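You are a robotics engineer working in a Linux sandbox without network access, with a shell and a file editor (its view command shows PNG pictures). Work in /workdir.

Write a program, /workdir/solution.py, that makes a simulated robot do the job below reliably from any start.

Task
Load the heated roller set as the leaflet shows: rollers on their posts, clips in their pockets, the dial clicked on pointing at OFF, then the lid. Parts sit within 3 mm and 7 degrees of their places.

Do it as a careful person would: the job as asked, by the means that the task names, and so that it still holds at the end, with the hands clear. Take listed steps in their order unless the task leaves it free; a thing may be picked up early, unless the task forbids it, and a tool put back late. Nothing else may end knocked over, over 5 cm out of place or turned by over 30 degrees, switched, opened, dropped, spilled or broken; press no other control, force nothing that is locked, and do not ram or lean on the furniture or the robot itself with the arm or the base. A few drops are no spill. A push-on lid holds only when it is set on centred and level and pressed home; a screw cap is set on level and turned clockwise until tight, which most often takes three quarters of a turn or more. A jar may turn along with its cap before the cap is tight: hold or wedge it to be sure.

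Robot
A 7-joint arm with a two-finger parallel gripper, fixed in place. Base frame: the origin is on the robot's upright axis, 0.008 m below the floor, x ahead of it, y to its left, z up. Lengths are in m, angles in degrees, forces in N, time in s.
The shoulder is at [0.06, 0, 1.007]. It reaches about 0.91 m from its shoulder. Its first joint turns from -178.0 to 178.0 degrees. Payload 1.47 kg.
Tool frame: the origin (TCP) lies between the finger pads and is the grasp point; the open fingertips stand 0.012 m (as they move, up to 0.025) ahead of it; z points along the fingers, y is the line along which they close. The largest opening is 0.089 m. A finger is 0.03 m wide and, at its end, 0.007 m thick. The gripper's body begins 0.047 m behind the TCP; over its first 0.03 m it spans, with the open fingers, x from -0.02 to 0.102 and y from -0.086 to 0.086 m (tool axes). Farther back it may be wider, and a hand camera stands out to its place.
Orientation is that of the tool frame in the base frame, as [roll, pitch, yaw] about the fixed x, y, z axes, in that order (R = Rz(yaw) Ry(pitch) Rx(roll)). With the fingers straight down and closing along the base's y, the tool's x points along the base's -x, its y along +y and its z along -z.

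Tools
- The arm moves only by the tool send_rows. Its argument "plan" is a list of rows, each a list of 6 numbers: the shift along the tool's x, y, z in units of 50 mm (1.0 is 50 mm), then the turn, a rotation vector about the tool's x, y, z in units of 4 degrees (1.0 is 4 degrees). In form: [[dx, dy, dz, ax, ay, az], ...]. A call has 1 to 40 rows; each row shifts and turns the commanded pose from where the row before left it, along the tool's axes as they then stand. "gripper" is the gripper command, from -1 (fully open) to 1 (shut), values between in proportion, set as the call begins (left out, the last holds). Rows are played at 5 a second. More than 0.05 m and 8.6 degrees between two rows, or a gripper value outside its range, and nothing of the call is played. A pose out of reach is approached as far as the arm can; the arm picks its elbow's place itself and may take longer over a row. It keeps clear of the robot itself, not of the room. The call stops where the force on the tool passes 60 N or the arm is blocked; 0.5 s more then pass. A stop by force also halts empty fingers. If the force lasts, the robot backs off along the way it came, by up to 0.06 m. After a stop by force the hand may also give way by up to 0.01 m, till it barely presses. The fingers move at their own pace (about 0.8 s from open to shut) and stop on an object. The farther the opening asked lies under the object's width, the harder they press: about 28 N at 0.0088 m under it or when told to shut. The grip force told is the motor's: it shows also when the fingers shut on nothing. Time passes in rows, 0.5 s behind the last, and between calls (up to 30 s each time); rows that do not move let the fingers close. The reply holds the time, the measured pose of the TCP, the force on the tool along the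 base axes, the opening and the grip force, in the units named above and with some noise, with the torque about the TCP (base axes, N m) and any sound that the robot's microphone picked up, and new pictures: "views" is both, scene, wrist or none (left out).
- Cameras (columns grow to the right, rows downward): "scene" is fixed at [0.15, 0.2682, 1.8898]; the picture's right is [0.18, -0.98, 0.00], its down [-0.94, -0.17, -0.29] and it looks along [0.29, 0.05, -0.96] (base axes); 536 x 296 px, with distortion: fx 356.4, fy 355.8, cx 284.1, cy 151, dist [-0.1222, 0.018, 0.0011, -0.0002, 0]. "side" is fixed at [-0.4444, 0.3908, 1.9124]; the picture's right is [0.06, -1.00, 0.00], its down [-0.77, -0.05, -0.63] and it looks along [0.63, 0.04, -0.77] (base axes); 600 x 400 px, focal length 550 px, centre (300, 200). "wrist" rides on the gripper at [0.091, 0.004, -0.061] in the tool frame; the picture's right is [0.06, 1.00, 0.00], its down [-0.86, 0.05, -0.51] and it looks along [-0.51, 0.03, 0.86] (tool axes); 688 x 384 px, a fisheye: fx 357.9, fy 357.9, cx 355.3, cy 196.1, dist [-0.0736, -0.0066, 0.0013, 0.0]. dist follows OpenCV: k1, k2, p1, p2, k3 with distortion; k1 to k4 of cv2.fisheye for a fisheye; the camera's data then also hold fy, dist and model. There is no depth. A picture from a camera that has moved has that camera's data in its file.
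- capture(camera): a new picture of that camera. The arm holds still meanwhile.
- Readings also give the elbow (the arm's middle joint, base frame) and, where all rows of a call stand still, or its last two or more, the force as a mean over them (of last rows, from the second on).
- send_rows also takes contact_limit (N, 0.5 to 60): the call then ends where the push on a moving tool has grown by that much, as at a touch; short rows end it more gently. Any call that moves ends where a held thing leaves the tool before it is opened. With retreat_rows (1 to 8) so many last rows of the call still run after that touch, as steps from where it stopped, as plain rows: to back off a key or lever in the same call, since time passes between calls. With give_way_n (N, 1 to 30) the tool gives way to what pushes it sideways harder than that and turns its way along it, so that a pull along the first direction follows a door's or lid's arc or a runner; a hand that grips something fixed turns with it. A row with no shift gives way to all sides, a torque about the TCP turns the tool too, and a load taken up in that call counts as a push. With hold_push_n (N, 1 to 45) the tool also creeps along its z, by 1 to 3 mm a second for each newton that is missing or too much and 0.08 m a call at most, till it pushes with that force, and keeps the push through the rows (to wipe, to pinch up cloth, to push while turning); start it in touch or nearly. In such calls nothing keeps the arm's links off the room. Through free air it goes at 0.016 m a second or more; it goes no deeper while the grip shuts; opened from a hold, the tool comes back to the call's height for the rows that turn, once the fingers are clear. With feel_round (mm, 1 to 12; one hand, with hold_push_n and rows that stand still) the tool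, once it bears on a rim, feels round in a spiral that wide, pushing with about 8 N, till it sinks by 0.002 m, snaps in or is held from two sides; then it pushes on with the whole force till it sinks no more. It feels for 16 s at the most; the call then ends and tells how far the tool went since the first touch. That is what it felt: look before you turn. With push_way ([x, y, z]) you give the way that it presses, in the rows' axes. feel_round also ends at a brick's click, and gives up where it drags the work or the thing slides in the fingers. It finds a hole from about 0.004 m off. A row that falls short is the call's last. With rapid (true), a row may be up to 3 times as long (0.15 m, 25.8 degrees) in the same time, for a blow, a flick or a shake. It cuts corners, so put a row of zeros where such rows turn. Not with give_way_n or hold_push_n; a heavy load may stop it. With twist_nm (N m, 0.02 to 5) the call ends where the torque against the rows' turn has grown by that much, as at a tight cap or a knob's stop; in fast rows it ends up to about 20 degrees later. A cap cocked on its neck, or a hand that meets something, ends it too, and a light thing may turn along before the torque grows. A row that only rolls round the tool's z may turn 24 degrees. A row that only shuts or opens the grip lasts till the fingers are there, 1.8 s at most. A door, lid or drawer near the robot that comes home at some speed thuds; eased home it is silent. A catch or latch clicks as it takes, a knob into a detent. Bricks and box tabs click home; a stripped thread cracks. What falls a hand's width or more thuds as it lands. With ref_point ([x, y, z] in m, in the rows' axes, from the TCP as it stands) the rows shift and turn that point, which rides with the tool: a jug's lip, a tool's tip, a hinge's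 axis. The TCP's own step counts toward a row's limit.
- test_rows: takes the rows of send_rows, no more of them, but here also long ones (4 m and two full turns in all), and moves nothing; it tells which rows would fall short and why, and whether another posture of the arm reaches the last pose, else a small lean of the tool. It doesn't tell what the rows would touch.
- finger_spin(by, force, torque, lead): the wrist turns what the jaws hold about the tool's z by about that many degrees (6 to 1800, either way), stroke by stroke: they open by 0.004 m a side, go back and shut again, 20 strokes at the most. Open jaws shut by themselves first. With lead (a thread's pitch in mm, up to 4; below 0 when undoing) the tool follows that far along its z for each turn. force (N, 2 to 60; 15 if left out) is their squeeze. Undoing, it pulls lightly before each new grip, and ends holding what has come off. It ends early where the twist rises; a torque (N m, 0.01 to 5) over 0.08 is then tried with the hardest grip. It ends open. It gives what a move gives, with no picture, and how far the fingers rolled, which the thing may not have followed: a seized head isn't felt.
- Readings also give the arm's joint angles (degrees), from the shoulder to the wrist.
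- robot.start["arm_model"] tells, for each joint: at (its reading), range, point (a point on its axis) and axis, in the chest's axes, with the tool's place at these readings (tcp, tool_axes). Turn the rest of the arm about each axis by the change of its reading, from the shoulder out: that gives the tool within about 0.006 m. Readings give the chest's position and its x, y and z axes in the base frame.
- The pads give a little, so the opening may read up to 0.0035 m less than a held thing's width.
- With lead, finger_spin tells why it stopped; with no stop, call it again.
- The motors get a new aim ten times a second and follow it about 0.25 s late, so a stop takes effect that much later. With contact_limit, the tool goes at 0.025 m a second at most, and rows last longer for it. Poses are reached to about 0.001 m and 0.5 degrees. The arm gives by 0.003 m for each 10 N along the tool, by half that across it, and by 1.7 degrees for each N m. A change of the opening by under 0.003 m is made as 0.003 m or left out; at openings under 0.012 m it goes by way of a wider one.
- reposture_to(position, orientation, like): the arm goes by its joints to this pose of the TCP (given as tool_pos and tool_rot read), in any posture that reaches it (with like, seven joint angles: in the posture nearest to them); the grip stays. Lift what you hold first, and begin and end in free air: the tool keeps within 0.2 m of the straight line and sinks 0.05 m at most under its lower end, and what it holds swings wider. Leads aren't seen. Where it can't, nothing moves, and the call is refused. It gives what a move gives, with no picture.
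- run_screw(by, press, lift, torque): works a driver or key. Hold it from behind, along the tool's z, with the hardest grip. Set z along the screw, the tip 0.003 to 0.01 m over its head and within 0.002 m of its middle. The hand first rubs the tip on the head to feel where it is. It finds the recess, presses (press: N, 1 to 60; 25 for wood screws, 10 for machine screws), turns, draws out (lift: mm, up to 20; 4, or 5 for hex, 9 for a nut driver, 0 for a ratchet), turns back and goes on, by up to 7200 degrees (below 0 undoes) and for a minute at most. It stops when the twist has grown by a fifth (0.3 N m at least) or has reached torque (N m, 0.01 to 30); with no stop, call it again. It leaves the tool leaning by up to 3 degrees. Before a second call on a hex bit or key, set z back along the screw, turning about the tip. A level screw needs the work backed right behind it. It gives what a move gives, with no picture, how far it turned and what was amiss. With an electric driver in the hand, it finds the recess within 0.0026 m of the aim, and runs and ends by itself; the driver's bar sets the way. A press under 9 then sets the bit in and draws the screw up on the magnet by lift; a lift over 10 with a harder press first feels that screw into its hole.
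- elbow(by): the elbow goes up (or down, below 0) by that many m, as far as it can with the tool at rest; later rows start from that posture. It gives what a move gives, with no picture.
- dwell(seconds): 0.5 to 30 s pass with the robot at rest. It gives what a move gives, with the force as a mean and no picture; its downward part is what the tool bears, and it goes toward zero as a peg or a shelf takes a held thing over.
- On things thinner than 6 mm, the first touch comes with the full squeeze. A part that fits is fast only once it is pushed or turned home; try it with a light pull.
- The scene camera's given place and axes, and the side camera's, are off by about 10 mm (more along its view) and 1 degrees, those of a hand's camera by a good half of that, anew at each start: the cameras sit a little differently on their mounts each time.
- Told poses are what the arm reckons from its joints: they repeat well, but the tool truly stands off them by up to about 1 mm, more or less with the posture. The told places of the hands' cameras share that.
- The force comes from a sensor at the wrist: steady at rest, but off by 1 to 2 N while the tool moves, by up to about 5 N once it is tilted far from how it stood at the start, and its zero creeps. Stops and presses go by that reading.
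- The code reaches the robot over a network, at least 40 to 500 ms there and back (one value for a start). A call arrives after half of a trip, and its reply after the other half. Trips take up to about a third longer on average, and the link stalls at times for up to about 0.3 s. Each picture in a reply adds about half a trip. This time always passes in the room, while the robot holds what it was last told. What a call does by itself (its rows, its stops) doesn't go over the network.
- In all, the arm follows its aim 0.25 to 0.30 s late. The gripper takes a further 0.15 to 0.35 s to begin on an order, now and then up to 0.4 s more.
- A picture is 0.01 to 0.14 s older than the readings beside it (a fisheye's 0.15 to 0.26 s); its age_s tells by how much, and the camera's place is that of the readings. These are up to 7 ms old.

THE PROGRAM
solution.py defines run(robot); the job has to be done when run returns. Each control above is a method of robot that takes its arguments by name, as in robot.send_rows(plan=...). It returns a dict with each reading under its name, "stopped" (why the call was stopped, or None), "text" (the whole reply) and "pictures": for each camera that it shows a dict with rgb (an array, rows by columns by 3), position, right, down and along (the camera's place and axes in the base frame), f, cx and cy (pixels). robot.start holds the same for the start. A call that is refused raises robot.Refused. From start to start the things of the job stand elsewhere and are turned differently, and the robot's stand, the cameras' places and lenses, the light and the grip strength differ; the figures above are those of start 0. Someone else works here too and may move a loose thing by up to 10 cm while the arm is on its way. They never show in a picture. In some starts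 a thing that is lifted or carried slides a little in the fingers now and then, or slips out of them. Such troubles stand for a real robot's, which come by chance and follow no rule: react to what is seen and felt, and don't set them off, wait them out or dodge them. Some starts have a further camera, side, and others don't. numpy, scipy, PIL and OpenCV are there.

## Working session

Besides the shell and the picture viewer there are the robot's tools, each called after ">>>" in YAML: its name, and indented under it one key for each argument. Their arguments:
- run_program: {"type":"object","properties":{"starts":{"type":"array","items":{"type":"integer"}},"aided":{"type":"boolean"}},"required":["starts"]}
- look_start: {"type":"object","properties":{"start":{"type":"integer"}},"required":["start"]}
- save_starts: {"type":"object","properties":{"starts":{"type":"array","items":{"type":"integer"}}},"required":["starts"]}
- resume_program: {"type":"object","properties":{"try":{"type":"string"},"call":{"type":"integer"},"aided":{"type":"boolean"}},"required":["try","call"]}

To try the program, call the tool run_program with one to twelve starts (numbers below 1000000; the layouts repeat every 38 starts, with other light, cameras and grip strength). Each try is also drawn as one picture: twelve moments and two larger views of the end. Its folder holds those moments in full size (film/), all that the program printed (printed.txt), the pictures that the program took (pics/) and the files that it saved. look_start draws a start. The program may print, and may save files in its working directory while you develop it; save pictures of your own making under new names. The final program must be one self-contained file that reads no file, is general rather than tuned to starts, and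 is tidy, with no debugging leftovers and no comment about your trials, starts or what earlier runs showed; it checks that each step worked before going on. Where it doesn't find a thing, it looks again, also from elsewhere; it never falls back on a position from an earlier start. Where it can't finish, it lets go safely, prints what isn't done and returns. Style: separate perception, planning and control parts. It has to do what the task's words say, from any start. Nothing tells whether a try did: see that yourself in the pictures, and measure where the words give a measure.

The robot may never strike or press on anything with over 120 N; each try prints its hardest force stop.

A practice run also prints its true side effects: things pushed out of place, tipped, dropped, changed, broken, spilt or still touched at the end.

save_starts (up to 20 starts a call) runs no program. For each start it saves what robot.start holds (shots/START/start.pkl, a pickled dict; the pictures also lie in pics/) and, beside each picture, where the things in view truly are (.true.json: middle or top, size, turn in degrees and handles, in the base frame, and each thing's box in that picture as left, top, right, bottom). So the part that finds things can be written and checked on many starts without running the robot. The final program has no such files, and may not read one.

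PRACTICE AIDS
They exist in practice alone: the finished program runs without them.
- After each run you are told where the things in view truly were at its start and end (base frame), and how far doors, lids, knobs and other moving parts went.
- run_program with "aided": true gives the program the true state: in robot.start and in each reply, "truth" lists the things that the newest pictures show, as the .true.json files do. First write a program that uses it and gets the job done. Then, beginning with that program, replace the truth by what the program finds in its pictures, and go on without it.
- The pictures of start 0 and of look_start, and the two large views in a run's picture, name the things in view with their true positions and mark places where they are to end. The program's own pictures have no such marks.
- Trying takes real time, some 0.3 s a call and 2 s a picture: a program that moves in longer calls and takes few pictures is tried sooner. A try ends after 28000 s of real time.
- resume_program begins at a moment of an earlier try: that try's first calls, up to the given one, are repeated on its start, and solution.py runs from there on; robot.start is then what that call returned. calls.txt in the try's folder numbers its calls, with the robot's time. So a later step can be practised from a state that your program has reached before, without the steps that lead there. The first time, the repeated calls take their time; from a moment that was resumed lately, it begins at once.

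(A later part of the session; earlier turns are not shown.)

View /workdir/tmp/a.png

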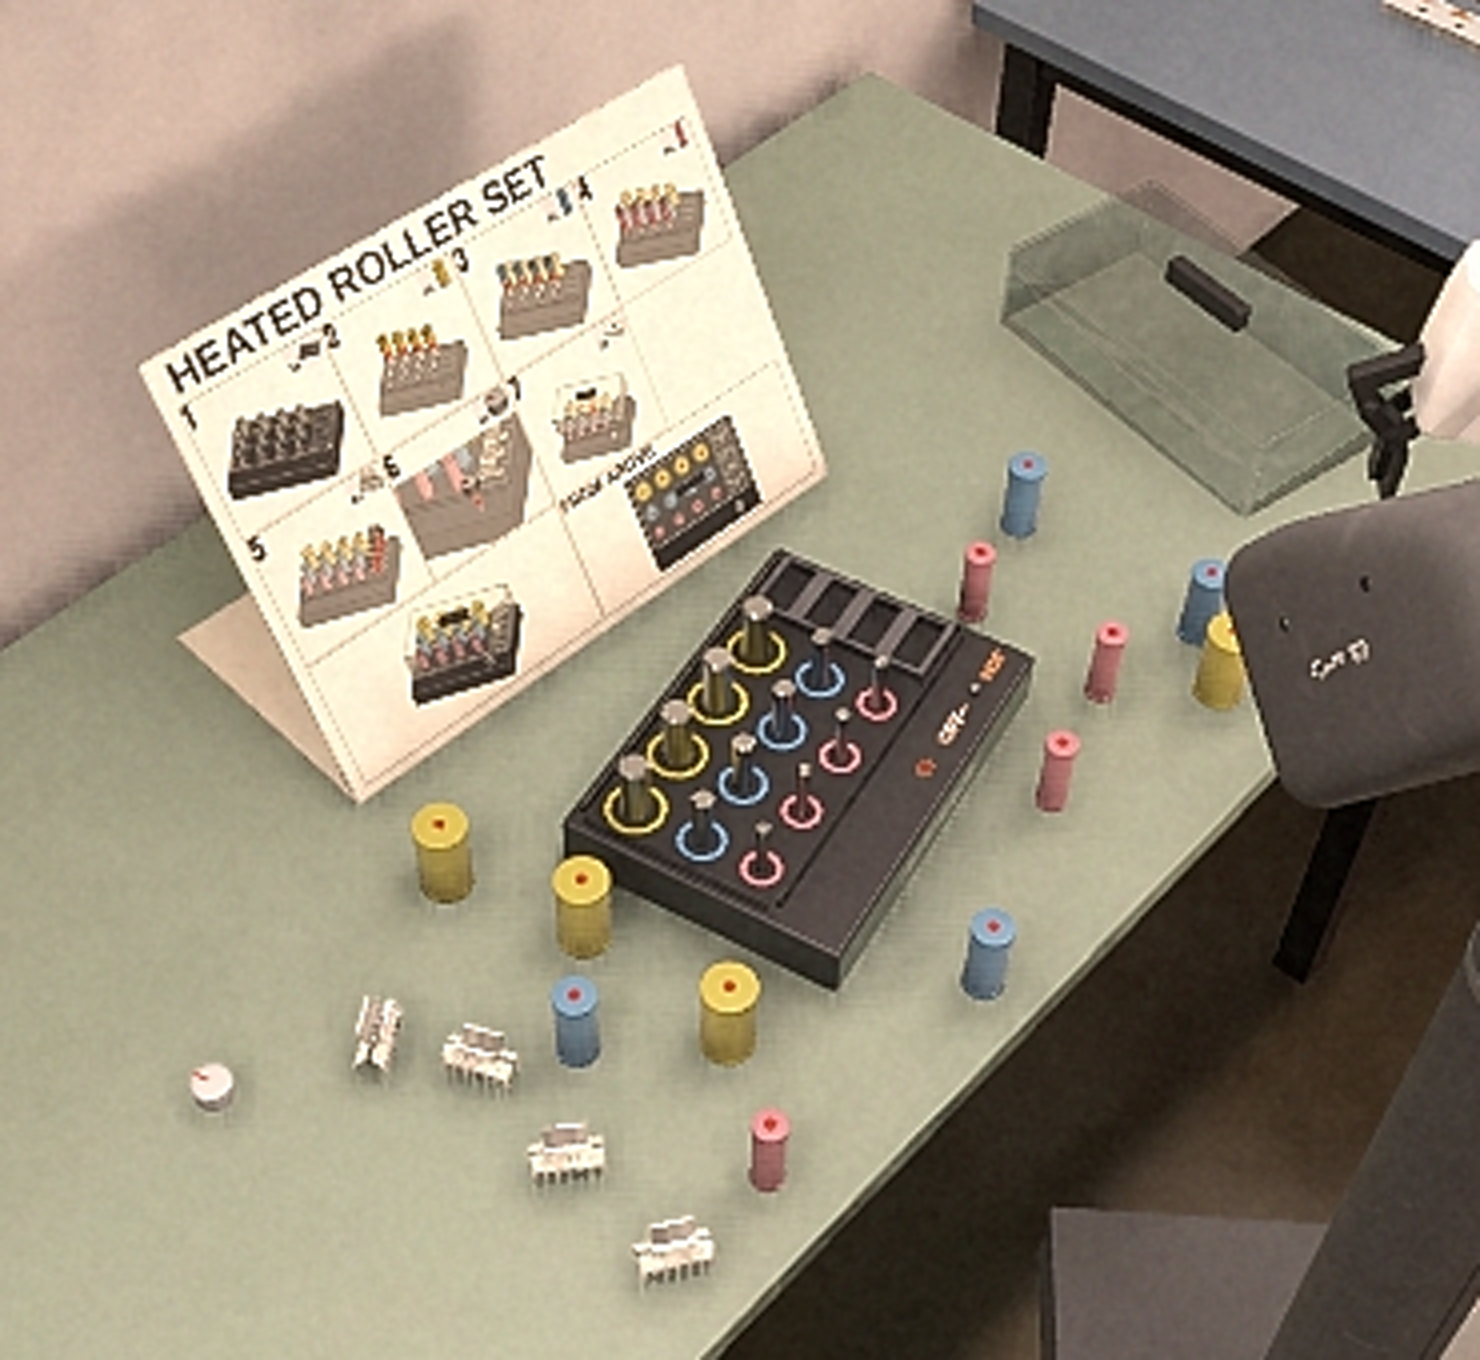

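View /workdir/tmp/sheet0.png

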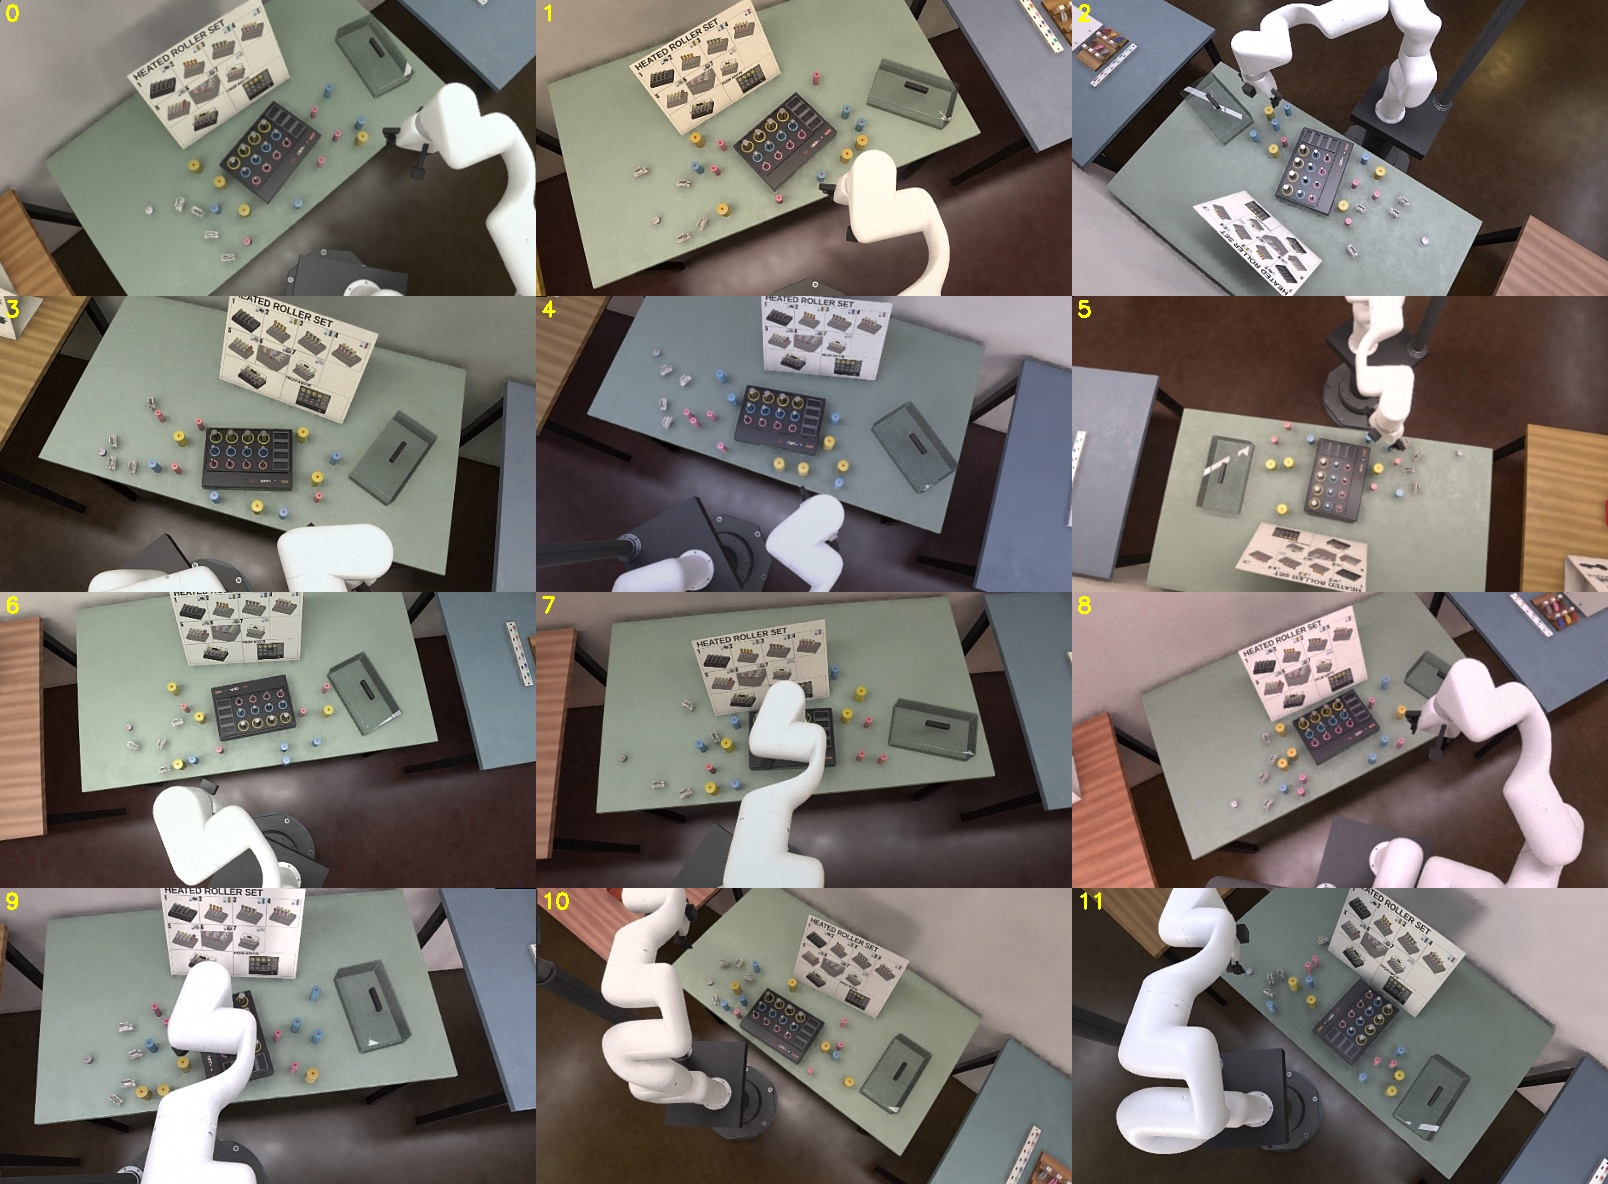

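View /workdir/tmp/sheet12.png

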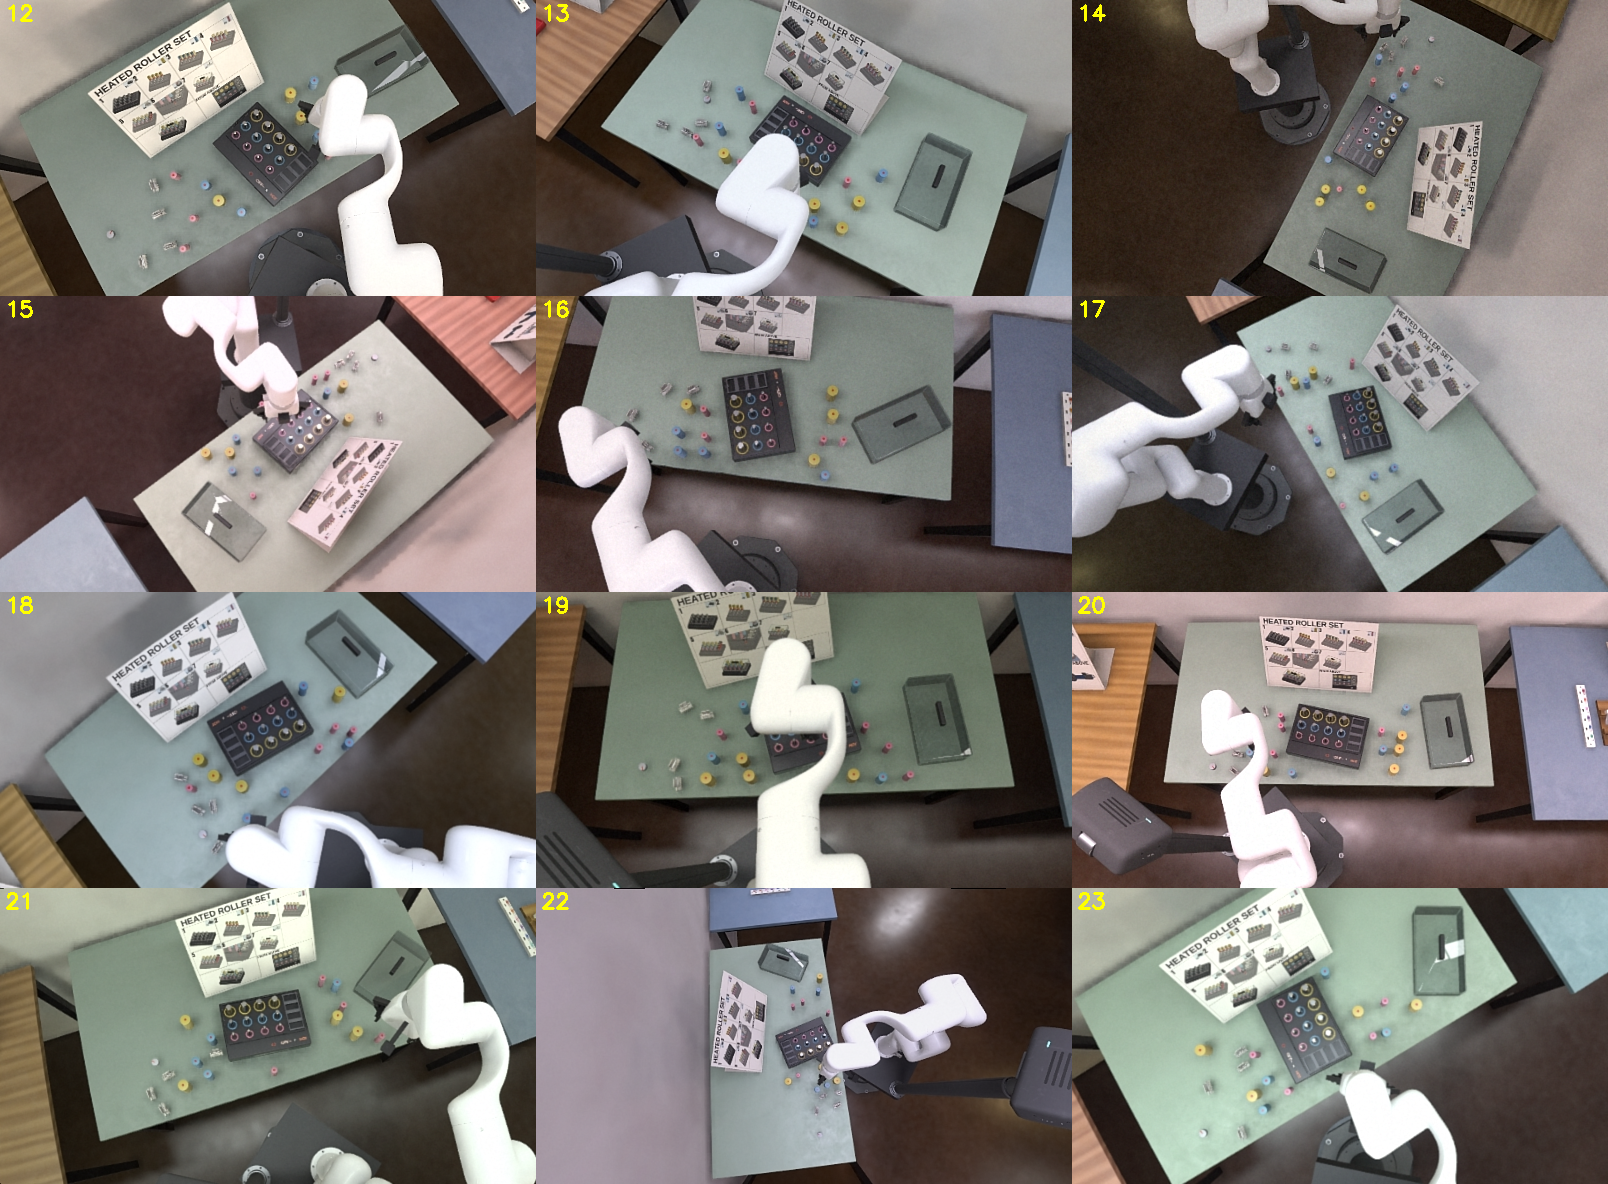

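View /workdir/tmp/sheet24.png

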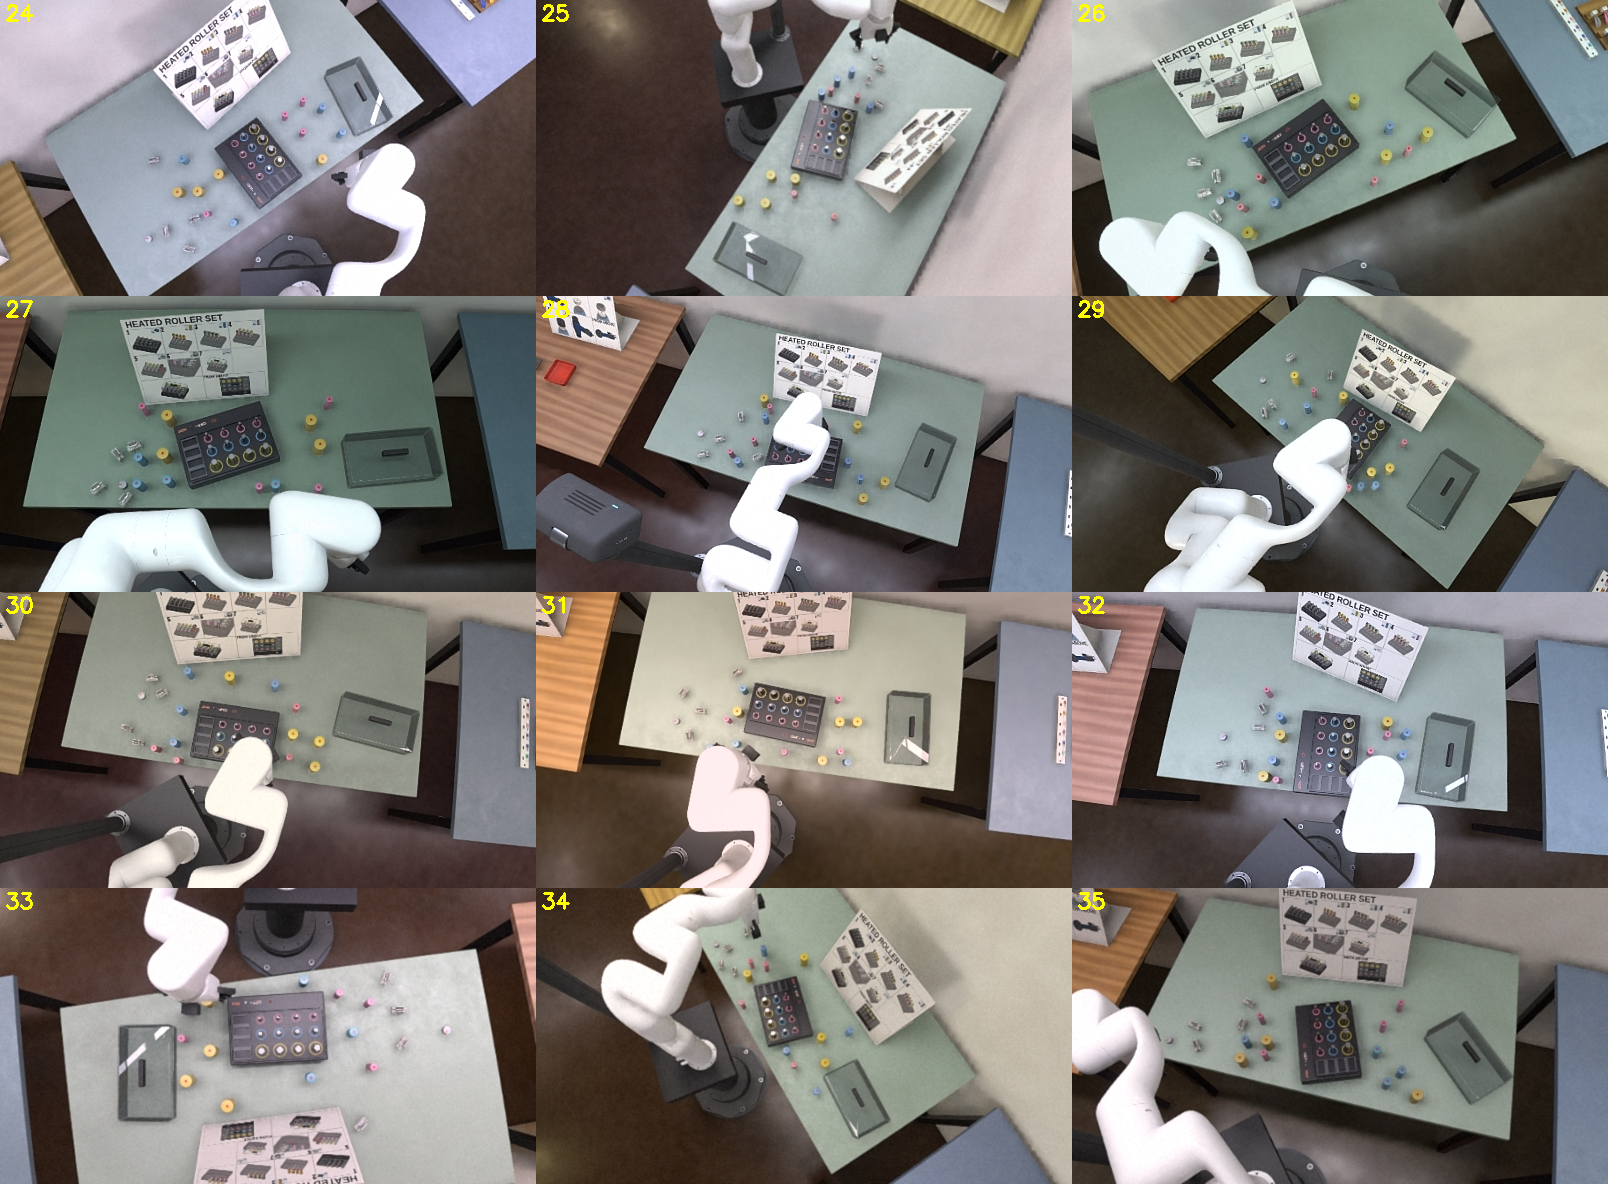

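```bash
cd /workdir; cat > tmp/t.py <<'E'
import json,glob,numpy as np,collections
for s in range(38):
    th={}
    for f in glob.glob(f'shots/{s}/pics/*.true.json'):
        for t in json.load(open(f))['things']:
            th[(t['name'],tuple(t.get('centre',t.get('top',[]))))]=t
    c=collections.Counter(k[0] for k in th)
    if s<3: print(c)
    out=[]
    seen=set()
    for k,t in th.items():
        if k[0] in seen: continue
        seen.add(k[0])
        if s==0: print({a:b for a,b in t.items() if a!='box'})
        if 'heater' in k[0] or 'lid' in k[0] or 'dial' in k[0]: out.append(f"{k[0][-6:]} {t['centre']} {t['size']} {t['yaw']}")
    r=[np.hypot(k[1][0]-.06,k[1][1]) for k in th]
    print(s,len(th),sorted(out),round(min(r),2),round(max(r),2))
E
python3 tmp/t.py
```

```text
Counter({'large heated roller': 4, 'medium heated roller': 4, 'small heated roller': 4, 'white roller clip': 3, 'roller heater': 1})
{'name': 'roller heater', 'centre': [0.468, 0.372, 0.793], 'size': [0.286, 0.203, 0.09], 'yaw': -27.0, 'tilt': 0, 'foot_top_z': [0.748, 0.838]}
{'name': 'large heated roller', 'centre': [0.259, 0.411, 0.779], 'size': [0.036, 0.036, 0.062], 'yaw': -37.0, 'tilt': 0, 'foot_top_z': [0.748, 0.81]}
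{'name': 'medium heated roller', 'centre': [0.619, 0.096, 0.779], 'size': [0.028, 0.028, 0.062], 'yaw': -65.0, 'tilt': 0, 'foot_top_z': [0.748, 0.81]}
{'name': 'small heated roller', 'centre': [0.558, 0.168, 0.779], 'size': [0.022, 0.022, 0.062], 'yaw': -78.0, 'tilt': 0, 'foot_top_z': [0.748, 0.81]}
{'name': 'white roller clip', 'centre': [0.111, 0.434, 0.766], 'size': [0.043, 0.021, 0.036], 'yaw': -72.0, 'tilt': 0, 'foot_top_z': [0.748, 0.784]}
0 16 ['heater [0.468, 0.372, 0.793] [0.286, 0.203, 0.09] -27.0'] 0.36 0.69
Counter({'large heated roller': 4, 'medium heated roller': 4, 'small heated roller': 4, 'white roller clip': 3, 'roller heater': 1})
1 16 ['heater [0.655, 0.197, 0.791] [0.271, 0.193, 0.085] -36.0'] 0.44 0.83
Counter({'large heated roller': 4, 'medium heated roller': 4, 'small heated roller': 4, 'white roller clip': 3, 'roller heater': 1})
2 16 ['heater [0.454, -0.113, 0.784] [0.295, 0.21, 0.093] -167.0'] 0.26 0.57
3 16 ['heater [0.491, 0.236, 0.779] [0.269, 0.191, 0.085] -40.0'] 0.34 0.67
4 16 ['heater [0.544, 0.297, 0.786] [0.282, 0.2, 0.088] -41.0'] 0.41 0.68
5 16 ['heater [0.531, 0.376, 0.778] [0.292, 0.207, 0.092] -142.0'] 0.43 0.78
6 16 ['heater [0.551, 0.347, 0.783] [0.27, 0.192, 0.085] 127.0'] 0.4 0.76
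7 16 ['heater [0.518, 0.156, 0.78] [0.273, 0.194, 0.086] -55.0'] 0.32 0.75
8 16 ['heater [0.479, 0.295, 0.786] [0.27, 0.192, 0.085] -44.0'] 0.35 0.66
9 16 ['heater [0.373, 0.329, 0.777] [0.279, 0.198, 0.088] -113.0'] 0.32 0.68
10 16 ['heater [0.316, 0.287, 0.778] [0.293, 0.208, 0.092] -32.0'] 0.34 0.6
11 16 ['heater [0.45, 0.29, 0.779] [0.277, 0.197, 0.087] -136.0'] 0.38 0.6
12 16 ['heater [0.368, 0.372, 0.773] [0.274, 0.195, 0.086] -108.0'] 0.37 0.68
13 16 ['heater [0.591, 0.27, 0.787] [0.271, 0.192, 0.085] 118.0'] 0.42 0.7
14 16 ['heater [0.37, 0.395, 0.78] [0.276, 0.196, 0.087] -41.0'] 0.43 0.68
15 16 ['heater [0.434, 0.144, 0.791] [0.288, 0.205, 0.09] -51.0'] 0.26 0.61
16 16 ['heater [0.547, 0.35, 0.793] [0.29, 0.206, 0.091] 50.0'] 0.47 0.74
17 16 ['heater [0.455, 0.489, 0.793] [0.275, 0.195, 0.086] -51.0'] 0.44 0.76
18 16 ['heater [0.452, 0.438, 0.791] [0.296, 0.21, 0.093] 125.0'] 0.38 0.67
19 16 ['heater [0.34, 0.357, 0.792] [0.276, 0.196, 0.086] -20.0'] 0.35 0.63
20 16 ['heater [0.444, 0.21, 0.787] [0.29, 0.206, 0.091] -57.0'] 0.27 0.68
21 16 ['heater [0.317, 0.436, 0.792] [0.276, 0.196, 0.087] -43.0'] 0.35 0.66
22 16 ['heater [0.45, 0.224, 0.786] [0.275, 0.195, 0.086] 56.0'] 0.34 0.62
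23 16 ['heater [0.56, 0.333, 0.775] [0.279, 0.198, 0.088] -141.0'] 0.46 0.75
24 16 ['heater [0.539, 0.138, 0.79] [0.271, 0.192, 0.085] -145.0'] 0.36 0.7
25 16 ['heater [0.419, 0.242, 0.777] [0.281, 0.2, 0.088] -28.0'] 0.33 0.68
26 16 ['heater [0.523, 0.296, 0.786] [0.278, 0.197, 0.087] 140.0'] 0.41 0.67
27 16 ['heater [0.517, 0.332, 0.775] [0.28, 0.199, 0.088] 152.0'] 0.45 0.8
28 16 ['heater [0.407, 0.392, 0.785] [0.277, 0.197, 0.087] -36.0'] 0.48 0.74
29 16 ['heater [0.483, 0.215, 0.782] [0.282, 0.2, 0.088] -139.0'] 0.33 0.69
30 16 ['heater [0.405, 0.236, 0.785] [0.279, 0.198, 0.087] 142.0'] 0.29 0.63
31 16 ['heater [0.566, 0.217, 0.787] [0.272, 0.193, 0.085] -61.0'] 0.41 0.69
32 16 ['heater [0.44, 0.253, 0.795] [0.296, 0.21, 0.093] -143.0'] 0.37 0.7
33 16 ['heater [0.549, -0.02, 0.776] [0.278, 0.197, 0.087] -85.0'] 0.35 0.73
34 16 ['heater [0.439, 0.041, 0.783] [0.27, 0.192, 0.085] 82.0'] 0.26 0.61
35 16 ['heater [0.471, 0.319, 0.78] [0.276, 0.196, 0.087] -112.0'] 0.41 0.76
36 16 ['heater [0.354, 0.332, 0.782] [0.29, 0.206, 0.091] -50.0'] 0.32 0.71
37 16 ['heater [0.341, 0.423, 0.785] [0.29, 0.206, 0.091] -42.0'] 0.43 0.72
```

```bash
cd /workdir; cat > solution.py <<'E'
import numpy as np, pickle, time
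from scipy.spatial.transform import Rotation as Rot

def down(yaw, tilt=0):
    return (Rot.from_euler('z', yaw, degrees=True)*Rot.from_euler('y', 180+tilt, degrees=True)).as_matrix()

class Arm:
    def __init__(s, robot):
        s.r=robot; s.last=robot.start; s.n=0
    @property
    def p(s): return np.array(s.last['tool_pos'])
    @property
    def R(s): return Rot.from_euler('xyz', s.last['tool_rot'], degrees=True).as_matrix()
    def go(s,p,R,**kw):
        p0,R0=s.p,s.R
        rv=Rot.from_matrix(R0.T@R).as_rotvec()
        n=int(max(1,np.ceil(np.linalg.norm(p-p0)/.04),np.ceil(np.degrees(np.linalg.norm(rv))/8)))
        rows=[]
        for i in range(n):
            Ri=R0@Rot.from_rotvec(rv*i/n).as_matrix()
            rows.append([*(Ri.T@(p-p0)/n/.05),*(np.degrees(rv)/n/4)])
        s.last=s.r.send_rows(plan=[[float(x) for x in r] for r in rows],**kw)
        print(n,'err',np.round((s.p-p)*1000,1),np.round(np.degrees(Rot.from_matrix(s.R.T@R).as_rotvec()),2),s.last['stopped'],s.last['time'],s.last['joint angles'])
    def snap(s,name):
        d=s.r.dwell(seconds=0.5)
        c=s.r.capture(camera='wrist')
        if s.n==0: print(d['text']); print(c['text']); print(list(c)); print(s.last['text'])
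        print('   dwell',d['tool_pos'],d['tool_rot'],d['wrist_force'])
        s.last=d
        pickle.dump((d,c),open(f'{s.n:02d}_{name}.pkl','wb')); s.n+=1
    def look(s,name,t,yaw,dist,tilt=0):
        R=down(yaw,tilt)
        cam=np.array(t)-dist*R@np.array([-.51,.03,.86])
        s.go(cam-R@np.array([.091,.004,-.061]),R)
        s.snap(name)

def run(robot):
    a=Arm(robot)
    H=[.468,.372,.79]
    a.look('heater',H,40,.36)
    a.look('heater',H,63,.24)
    a.look('heater',H,63,.22,25)
    a.look('shaft',[.49,.272,.79],63,.17,0)
    a.look('pockets',[.57,.34,.79],0,.18,0)
    a.look('pockets',[.57,.34,.79],-27,.15,20)
    a.look('lid',[.80,.05,.79],0,.3)
    a.look('lid',[.80,.05,.79],-30,.22)
    a.look('leaflet',[.63,.55,.9],45,.3,-35)
    a.look('leaflet',[.67,.47,.83],45,.18,-25)
    a.look('leaflet',[.60,.56,.87],45,.18,-25)
    a.look('clips',[.2,.56,.76],70,.3)
    a.look('clip',[.167,.501,.766],102,.16)
    a.look('clip',[.167,.501,.766],12,.16)
    a.look('dial',[.2,.72,.76],70,.16)
E
```

```text
(no output)
```

>>> run_program:
  starts: [0]
  aided: true

```text
start 0: the program ran to its end; ended at 43 s after 45 calls; force stops 0; side effects: none; picture: runs/004_start0/film.png
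truly, at the start (base frame, m): roller heater middle [0.468, 0.372, 0.793], turned -27.0 degrees; large heated roller middle [0.259, 0.411, 0.779], turned -37.0 degrees; large heated roller middle [0.331, 0.506, 0.779], turned 177.0 degrees; large heated roller middle [0.564, 0.085, 0.779], turned 116.0 degrees; large heated roller middle [0.367, 0.6, 0.779], turned -159.0 degrees; medium heated roller middle [0.619, 0.096, 0.779], turned -65.0 degrees; medium heated roller middle [0.313, 0.253, 0.779], turned -37.0 degrees; medium heated roller middle [0.247, 0.503, 0.779], turned -171.0 degrees; medium heated roller middle [0.717, 0.219, 0.779], turned -96.0 degrees; small heated roller middle [0.558, 0.168, 0.779], turned -78.0 degrees; small heated roller middle [0.169, 0.383, 0.779], turned -33.0 degrees; small heated roller middle [0.46, 0.205, 0.779], turned -42.0 degrees; small heated roller middle [0.627, 0.255, 0.779], turned 61.0 degrees; white roller clip middle [0.111, 0.434, 0.766], turned -72.0 degrees; white roller clip middle [0.167, 0.501, 0.766], turned -78.0 degrees; white roller clip middle [0.241, 0.624, 0.766], turned 176.0 degrees
truly, at the end (base frame, m): roller heater middle [0.468, 0.372, 0.793], turned -27.0 degrees; large heated roller middle [0.259, 0.411, 0.779], turned -37.0 degrees; large heated roller middle [0.331, 0.506, 0.779], turned 177.0 degrees; large heated roller middle [0.564, 0.085, 0.779], turned 116.0 degrees; large heated roller middle [0.367, 0.6, 0.779], turned -159.0 degrees; medium heated roller middle [0.619, 0.096, 0.779], turned -65.0 degrees; medium heated roller middle [0.313, 0.253, 0.779], turned -37.0 degrees; medium heated roller middle [0.247, 0.503, 0.779], turned -171.0 degrees; medium heated roller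 middle [0.717, 0.219, 0.779], turned -96.0 degrees; small heated roller middle [0.558, 0.168, 0.779], turned -78.0 degrees; small heated roller middle [0.169, 0.383, 0.779], turned -33.0 degrees; small heated roller middle [0.46, 0.205, 0.779], turned -42.0 degrees; small heated roller middle [0.627, 0.255, 0.779], turned 61.0 degrees; white roller clip middle [0.111, 0.434, 0.766], turned -72.0 degrees; white roller clip middle [0.167, 0.501, 0.766], turned -78.0 degrees; white roller clip middle [0.241, 0.624, 0.766], turned 176.0 degrees
[-179.8, 0.1, -140.1] [0.0, 0.1, 0.0]
4 err [-0.4  0.9 -0.9] [ 0.  -0.   0.2] None 4.8 [155.3, -45.5, -95.5, 103.5, -46.8, 76.7, -171.9]
   dwell [0.4632, 0.3396, 0.9349] [180.0, 0.0, -116.8] [-0.1, -0.2, -0.1]
4 err [-15.6 -30.3  10.5] [ 0.27 12.9   0.13] None 7.2 [175.3, -63.3, -93.1, 79.7, -60.4, 103.6, -168.0]
   dwell [0.4777, 0.368, 0.9259] [179.8, -12.0, -116.9] [0.2, 0.0, -0.1]
3 err [-0.7  0.3  0.9] [ 0.1  0.2 -0.2] None 9.5 [145.2, -68.1, -87.0, 108.7, -68.2, 85.7, -169.2]
   dwell [0.4998, 0.2718, 0.8757] [180.0, -0.2, -117.2] [0.1, 0.1, 0.0]
8 err [-0.2  0.1 -0.1] [-0.2 -0.2  0. ] None 12.8 [164.4, -64.4, -98.4, 84.1, -63.6, 85.2, -114.6]
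   dwell [0.5694, 0.3303, 0.8837] [-179.9, -0.1, -179.8] [0.0, 0.1, -0.2]
5 err [-0.3  0.3 -0. ] [0.2 0.1 0. ] None 15.5 [170.0, -74.1, -101.9, 62.3, -51.0, 91.5, -103.0]
   dwell [0.5988, 0.3158, 0.8485] [179.8, -19.8, 153.1] [0.0, 0.0, 0.1]
9 err [-0.7 -0.5 -0.3] [ 0.2 -0.1 -0.2] None 19.0 [165.4, -65.1, -103.7, 32.1, -65.0, 104.1, -162.1]
   dwell [0.7373, 0.0365, 0.9867] [179.9, -0.1, 179.7] [0.1, 0.0, -0.2]
4 err [-24.2  -9.   39.3] [ 0.21  0.07 17.7 ] None 21.6 [172.9, -69.0, -109.0, 21.5, -64.8, 102.7, -154.0]
   dwell [0.7521, 0.042, 0.9579] [179.8, 0.1, 167.7] [0.1, 0.2, -0.2]
12 err [ 0.3 -0.2  0.5] [-0.23  0.1  -0.33] None 26.0 [151.5, -56.8, -83.0, 106.7, -78.8, 58.6, -138.4]
   dwell [0.5235, 0.4247, 1.026] [179.8, 35.1, -135.4] [0.1, 0.2, -0.2]
5 err [ 0.5 -0.3 -0.5] [-0.03  0.1   0.36] None 28.8 [172.0, -69.3, -99.9, 75.9, -77.0, 62.6, -157.4]
   dwell [0.6482, 0.4346, 0.9147] [-179.8, 25.2, -134.6] [0.0, 0.2, -0.1]
4 err [ 46.  -58.5 -26.7] [-0.03  0.1   0.36] None 31.1 [175.2, -76.2, -88.9, 74.9, -88.1, 72.1, -153.3]
   dwell [0.624, 0.4664, 0.9292] [-179.8, 25.1, -135.1] [-0.1, 0.1, -0.2]
11 err [134.4 -11.4  -8.1] [-1.49  7.52 -7.46] None 35.2 [175.3, -51.3, -90.0, 103.8, -57.3, 75.6, -145.4]
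   dwell [0.3253, 0.4859, 0.9489] [-179.0, 7.6, -117.4] [-0.1, 0.0, 0.0]
6 err [147.3 -25.7 104.5] [ -3.51   6.98 -38.41] None 37.9 [175.3, -51.5, -89.9, 104.4, -57.5, 75.4, -145.8]
   dwell [0.321, 0.4863, 0.9471] [-179.0, 7.6, -116.4] [0.0, 0.1, 0.0]
7 err [140.8  -7.2 103.4] [ 2.42  7.54 50.46] None 39.8 [175.5, -51.2, -90.1, 104.6, -57.4, 75.2, -144.5]
   dwell [0.3188, 0.4871, 0.946] [-179.0, 7.6, -117.4] [0.1, 0.1, 0.0]
8 err [ 107.2 -238.7  109.4] [-1.49  7.52 -7.46] None 41.7 [175.5, -51.2, -90.1, 104.6, -57.4, 75.2, -144.5]
   dwell [0.3188, 0.4871, 0.946] [-179.0, 7.6, -117.4] [0.0, 0.1, 0.0]
```

```bash
cd /workdir; ls runs/004_start0 runs/004_start0/pics | head -80; head -c 3000 runs/004_start0/printed.txt; head -c 800 runs/004_start0/calls.txt; cat > tmp/sheet.py <<'E'
import sys,glob,cv2,numpy as np
def sheet(ims,cols,out):
    ims=list(ims)
    while len(ims)%cols: ims.append(np.zeros_like(ims[0]))
    cv2.imwrite(out,np.vstack([np.hstack(ims[i:i+cols]) for i in range(0,len(ims),cols)]))
if __name__=='__main__':
    cols=int(sys.argv[1]); sc=float(sys.argv[2]); ims=[]
    for f in sys.argv[3:]:
        im=cv2.resize(cv2.imread(f),(int(688*sc),int(384*sc)),interpolation=cv2.INTER_CUBIC if sc>1 else cv2.INTER_AREA)
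        cv2.putText(im,f.split('/')[-1][:-4],(5,15),0,0.5,(0,255,255),1); ims.append(im)
    sheet(ims,cols,'/workdir/tmp/a.png')
E
python3 tmp/sheet.py 2 1.2 $(ls runs/004_start0/pics/*wrist.png | sed -n 2,7p)
```

```text
runs/004_start0:
00_heater.pkl
01_heater.pkl
02_heater.pkl
03_shaft.pkl
04_pockets.pkl
05_pockets.pkl
06_lid.pkl
07_lid.pkl
08_leaflet.pkl
09_leaflet.pkl
10_leaflet.pkl
11_clips.pkl
12_clip.pkl
13_clip.pkl
14_dial.pkl
calls.txt
film
film.png
pics
printed.txt
solution.py

runs/004_start0/pics:
000_scene.json
000_scene.png
000_side.json
000_side.png
000_wrist.json
000_wrist.png
003_wrist.json
003_wrist.png
007_wrist.json
007_wrist.png
010_wrist.json
010_wrist.png
013_wrist.json
013_wrist.png
017_wrist.json
017_wrist.png
020_wrist.json
020_wrist.png
024_wrist.json
024_wrist.png
027_wrist.json
027_wrist.png
031_wrist.json
031_wrist.png
034_wrist.json
034_wrist.png
038_wrist.json
038_wrist.png
042_wrist.json
042_wrist.png
045_wrist.json
045_wrist.png
048_wrist.json
048_wrist.png
052_wrist.json
052_wrist.png
8 err [ 0.6 -0.1  0.2] [-0.4 -0.   0. ] None 2.2 [125.8, -19.9, -74.2, 108.6, -20.0, 77.8, -163.0]
time: 3.2
tool_pos: [0.4068, 0.3009, 1.0385]
tool_rot: [-179.8, 0.1, -140.1]
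wrist_force: [0.0, 0.1, 0.0]
mean force: [0.03, 0.02, -0.01]
torque: [-0.02, 0.0, 0.0]
finger_gap: 0.0888
grasp_force: 0.1
joint angles: [125.5, -20.2, -73.8, 108.9, -20.1, 77.7, -162.9]
elbow: [0.1521, -0.042, 1.2869]
chest position: [0.0, 0.0, 1.007]
chest axes: [[1.0, 0.0, 0.0], [0.0, 1.0, 0.0], [0.0, 0.0, 1.0]]
taken
['stopped', 'text', 'taken', 'truth', 'pictures']
time: 2.2
tool_pos: [0.4072, 0.301, 1.0388]
tool_rot: [-179.6, 0.0, -140.0]
wrist_force: [0.4, -0.5, 0.1]
torque: [0.06, 0.05, 0.0]
finger_gap: 0.0888
grasp_force: 0.1
joint angles: [125.8, -19.9, -74.2, 108.6, -20.0, 77.8, -163.0]
elbow: [0.1521, -0.041, 1.287]
joints allow a turn about the tool's z of: [350.0, -40.0]
chest position: [0.0001, 0.0, 1.007]
chest axes: [[1.0, 0.0, -0.0001], [0.0, 1.0, 0.0], [0.0001, 0.0, 1.0]]
   dwell [0.4068, 0.3009, 1.0385] [-179.8, 0.1, -140.1] [0.0, 0.1, 0.0]
4 err [-0.4  0.9 -0.9] [ 0.  -0.   0.2] None 4.8 [155.3, -45.5, -95.5, 103.5, -46.8, 76.7, -171.9]
   dwell [0.4632, 0.3396, 0.9349] [180.0, 0.0, -116.8] [-0.1, -0.2, -0.1]
4 err [-15.6 -30.3  10.5] [ 0.27 12.9   0.13] None 7.2 [175.3, -63.3, -93.1, 79.7, -60.4, 103.6, -168.0]
   dwell [0.4777, 0.368, 0.9259] [179.8, -12.0, -116.9] [0.2, 0.0, -0.1]
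3 err [-0.7  0.3  0.9] [ 0.1  0.2 -0.2] None 9.5 [145.2, -68.1, -87.0, 108.7, -68.2, 85.7, -169.2]
   dwell [0.4998, 0.2718, 0.8757] [180.0, -0.2, -117.2] [0.1, 0.1, 0.0]
8 err [-0.2  0.1 -0.1] [-0.2 -0.2  0. ] None 12.8 [164.4, -64.4, -98.4, 84.1, -63.6, 85.2, -114.6]
   dwell [0.5694, 0.3303, 0.8837] [-179.9, -0.1, -179.8] [0.0, 0.1, -0.2]
5 err [-0.3  0.3 -0. ] [0.2 0.1 0. ] None 15.5 [170.0, -74.1, -101.9, 62.3, -51.0, 91.5, -103.0]
   dwell [0.5988, 0.3158, 0.8485] [179.8, -19.8, 153.1] [0.0, 0.0, 0.1]
9 err [-0.7 -0.5 -0.3] [ 0.2 -0.1 -0.2] None 19.0 [165.4, -65.1, -103.7, 32.1, -65.0, 104.1, -162.1]
   dwell [0.7373, 0.0365, 0.9867] [179.9, -0.1, 179.7] [0.1, 0.0, -0.2]
4 err [-24.2  -9.   39.3] [ 0.21  0.07 17.7 ] None 21.6 [172.9, -69.0, -109.0, 21.5, -64.8, 102.7, -154.0]
   dwell [0.7521, 0.042, 0.9579] [179.8, 0.1, 167.7] [0.1, 0.2, -0.2]
12 err [ 0.3 -0.2  0.5] [-0.23  0.1  -0.33] None 26.0 [151.5, -56.8, -83.0, 106.7, -78.8, 58.6, -138.4]
   dwell [0.5235, 0.4247, 1.026] [179.8, 35.1, -135.4] [0.1, 0.2, -0.2]
5 err [ 0.5 -0.3 -0.5] [-0.03  0.1   0.36] None 28.8 [172.0, -69.3, -99.9, 75.9, -77.0, 62.6, -157.4]
   dwell [0.6482, 0.4346, 0.9147] [-179.8, 25.2, -134.6] [0.0, 0.2, -0.1]
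4 err [ 46.  -58.5 -26.7] [-0.03  0.1   0.36] None 31.1 [175.2, -76.2, -88.9, 74.9, -88.1, 72.1, -153.3]
   dwell [0.624, 0.4664, 0.9292] [-179.8, 25.1, -135.1] [-0.1, 0.1, -0.2]
11 err [134.4 -11.4  -8.1] [-1.49  7.52 -7.46] None 35.2 [175.3, -51.3, -90.0, 103.8, -57.3, 75.6, -145.4]
   dwell [0.3253, 0.4859, 0.9489] [-179.0, 7.6, -117.4] [-0.1, 0.0, 0.0]
6 err [147.3 -25.7 104.5]1 2.2 s send_rows
2 3.2 s dwell
3 3.3 s capture
4 4.8 s send_rows
5 5.9 s dwell
6 5.9 s capture
7 7.2 s send_rows
8 8.2 s dwell
9 8.3 s capture
10 9.5 s send_rows
11 10.5 s dwell
12 10.6 s capture
13 12.8 s send_rows
14 13.8 s dwell
15 13.9 s capture
16 15.5 s send_rows
17 16.6 s dwell
18 16.6 s capture
19 19.0 s send_rows
20 20.1 s dwell
21 20.1 s capture
22 21.6 s send_rows
23 22.6 s dwell
24 22.7 s capture
25 26.0 s send_rows
26 27.0 s dwell
27 27.1 s capture
28 28.8 s send_rows
29 29.9 s dwell
30 29.9 s capture
31 31.1 s send_rows
32 32.1 s dwell
33 32.2 s capture
34 35.2 s send_rows
35 36.2 s dwell
36 36.3 s capture
37 37.9 s send_rows
38 38.9 s dwell
39 39.0 s capture
40 39.8 s send_rows
41 40.9 s dwell
42 40.9 s capture
43 41.7 s send_rows
44 42.8 s dwell
45 42.8 s capture
```

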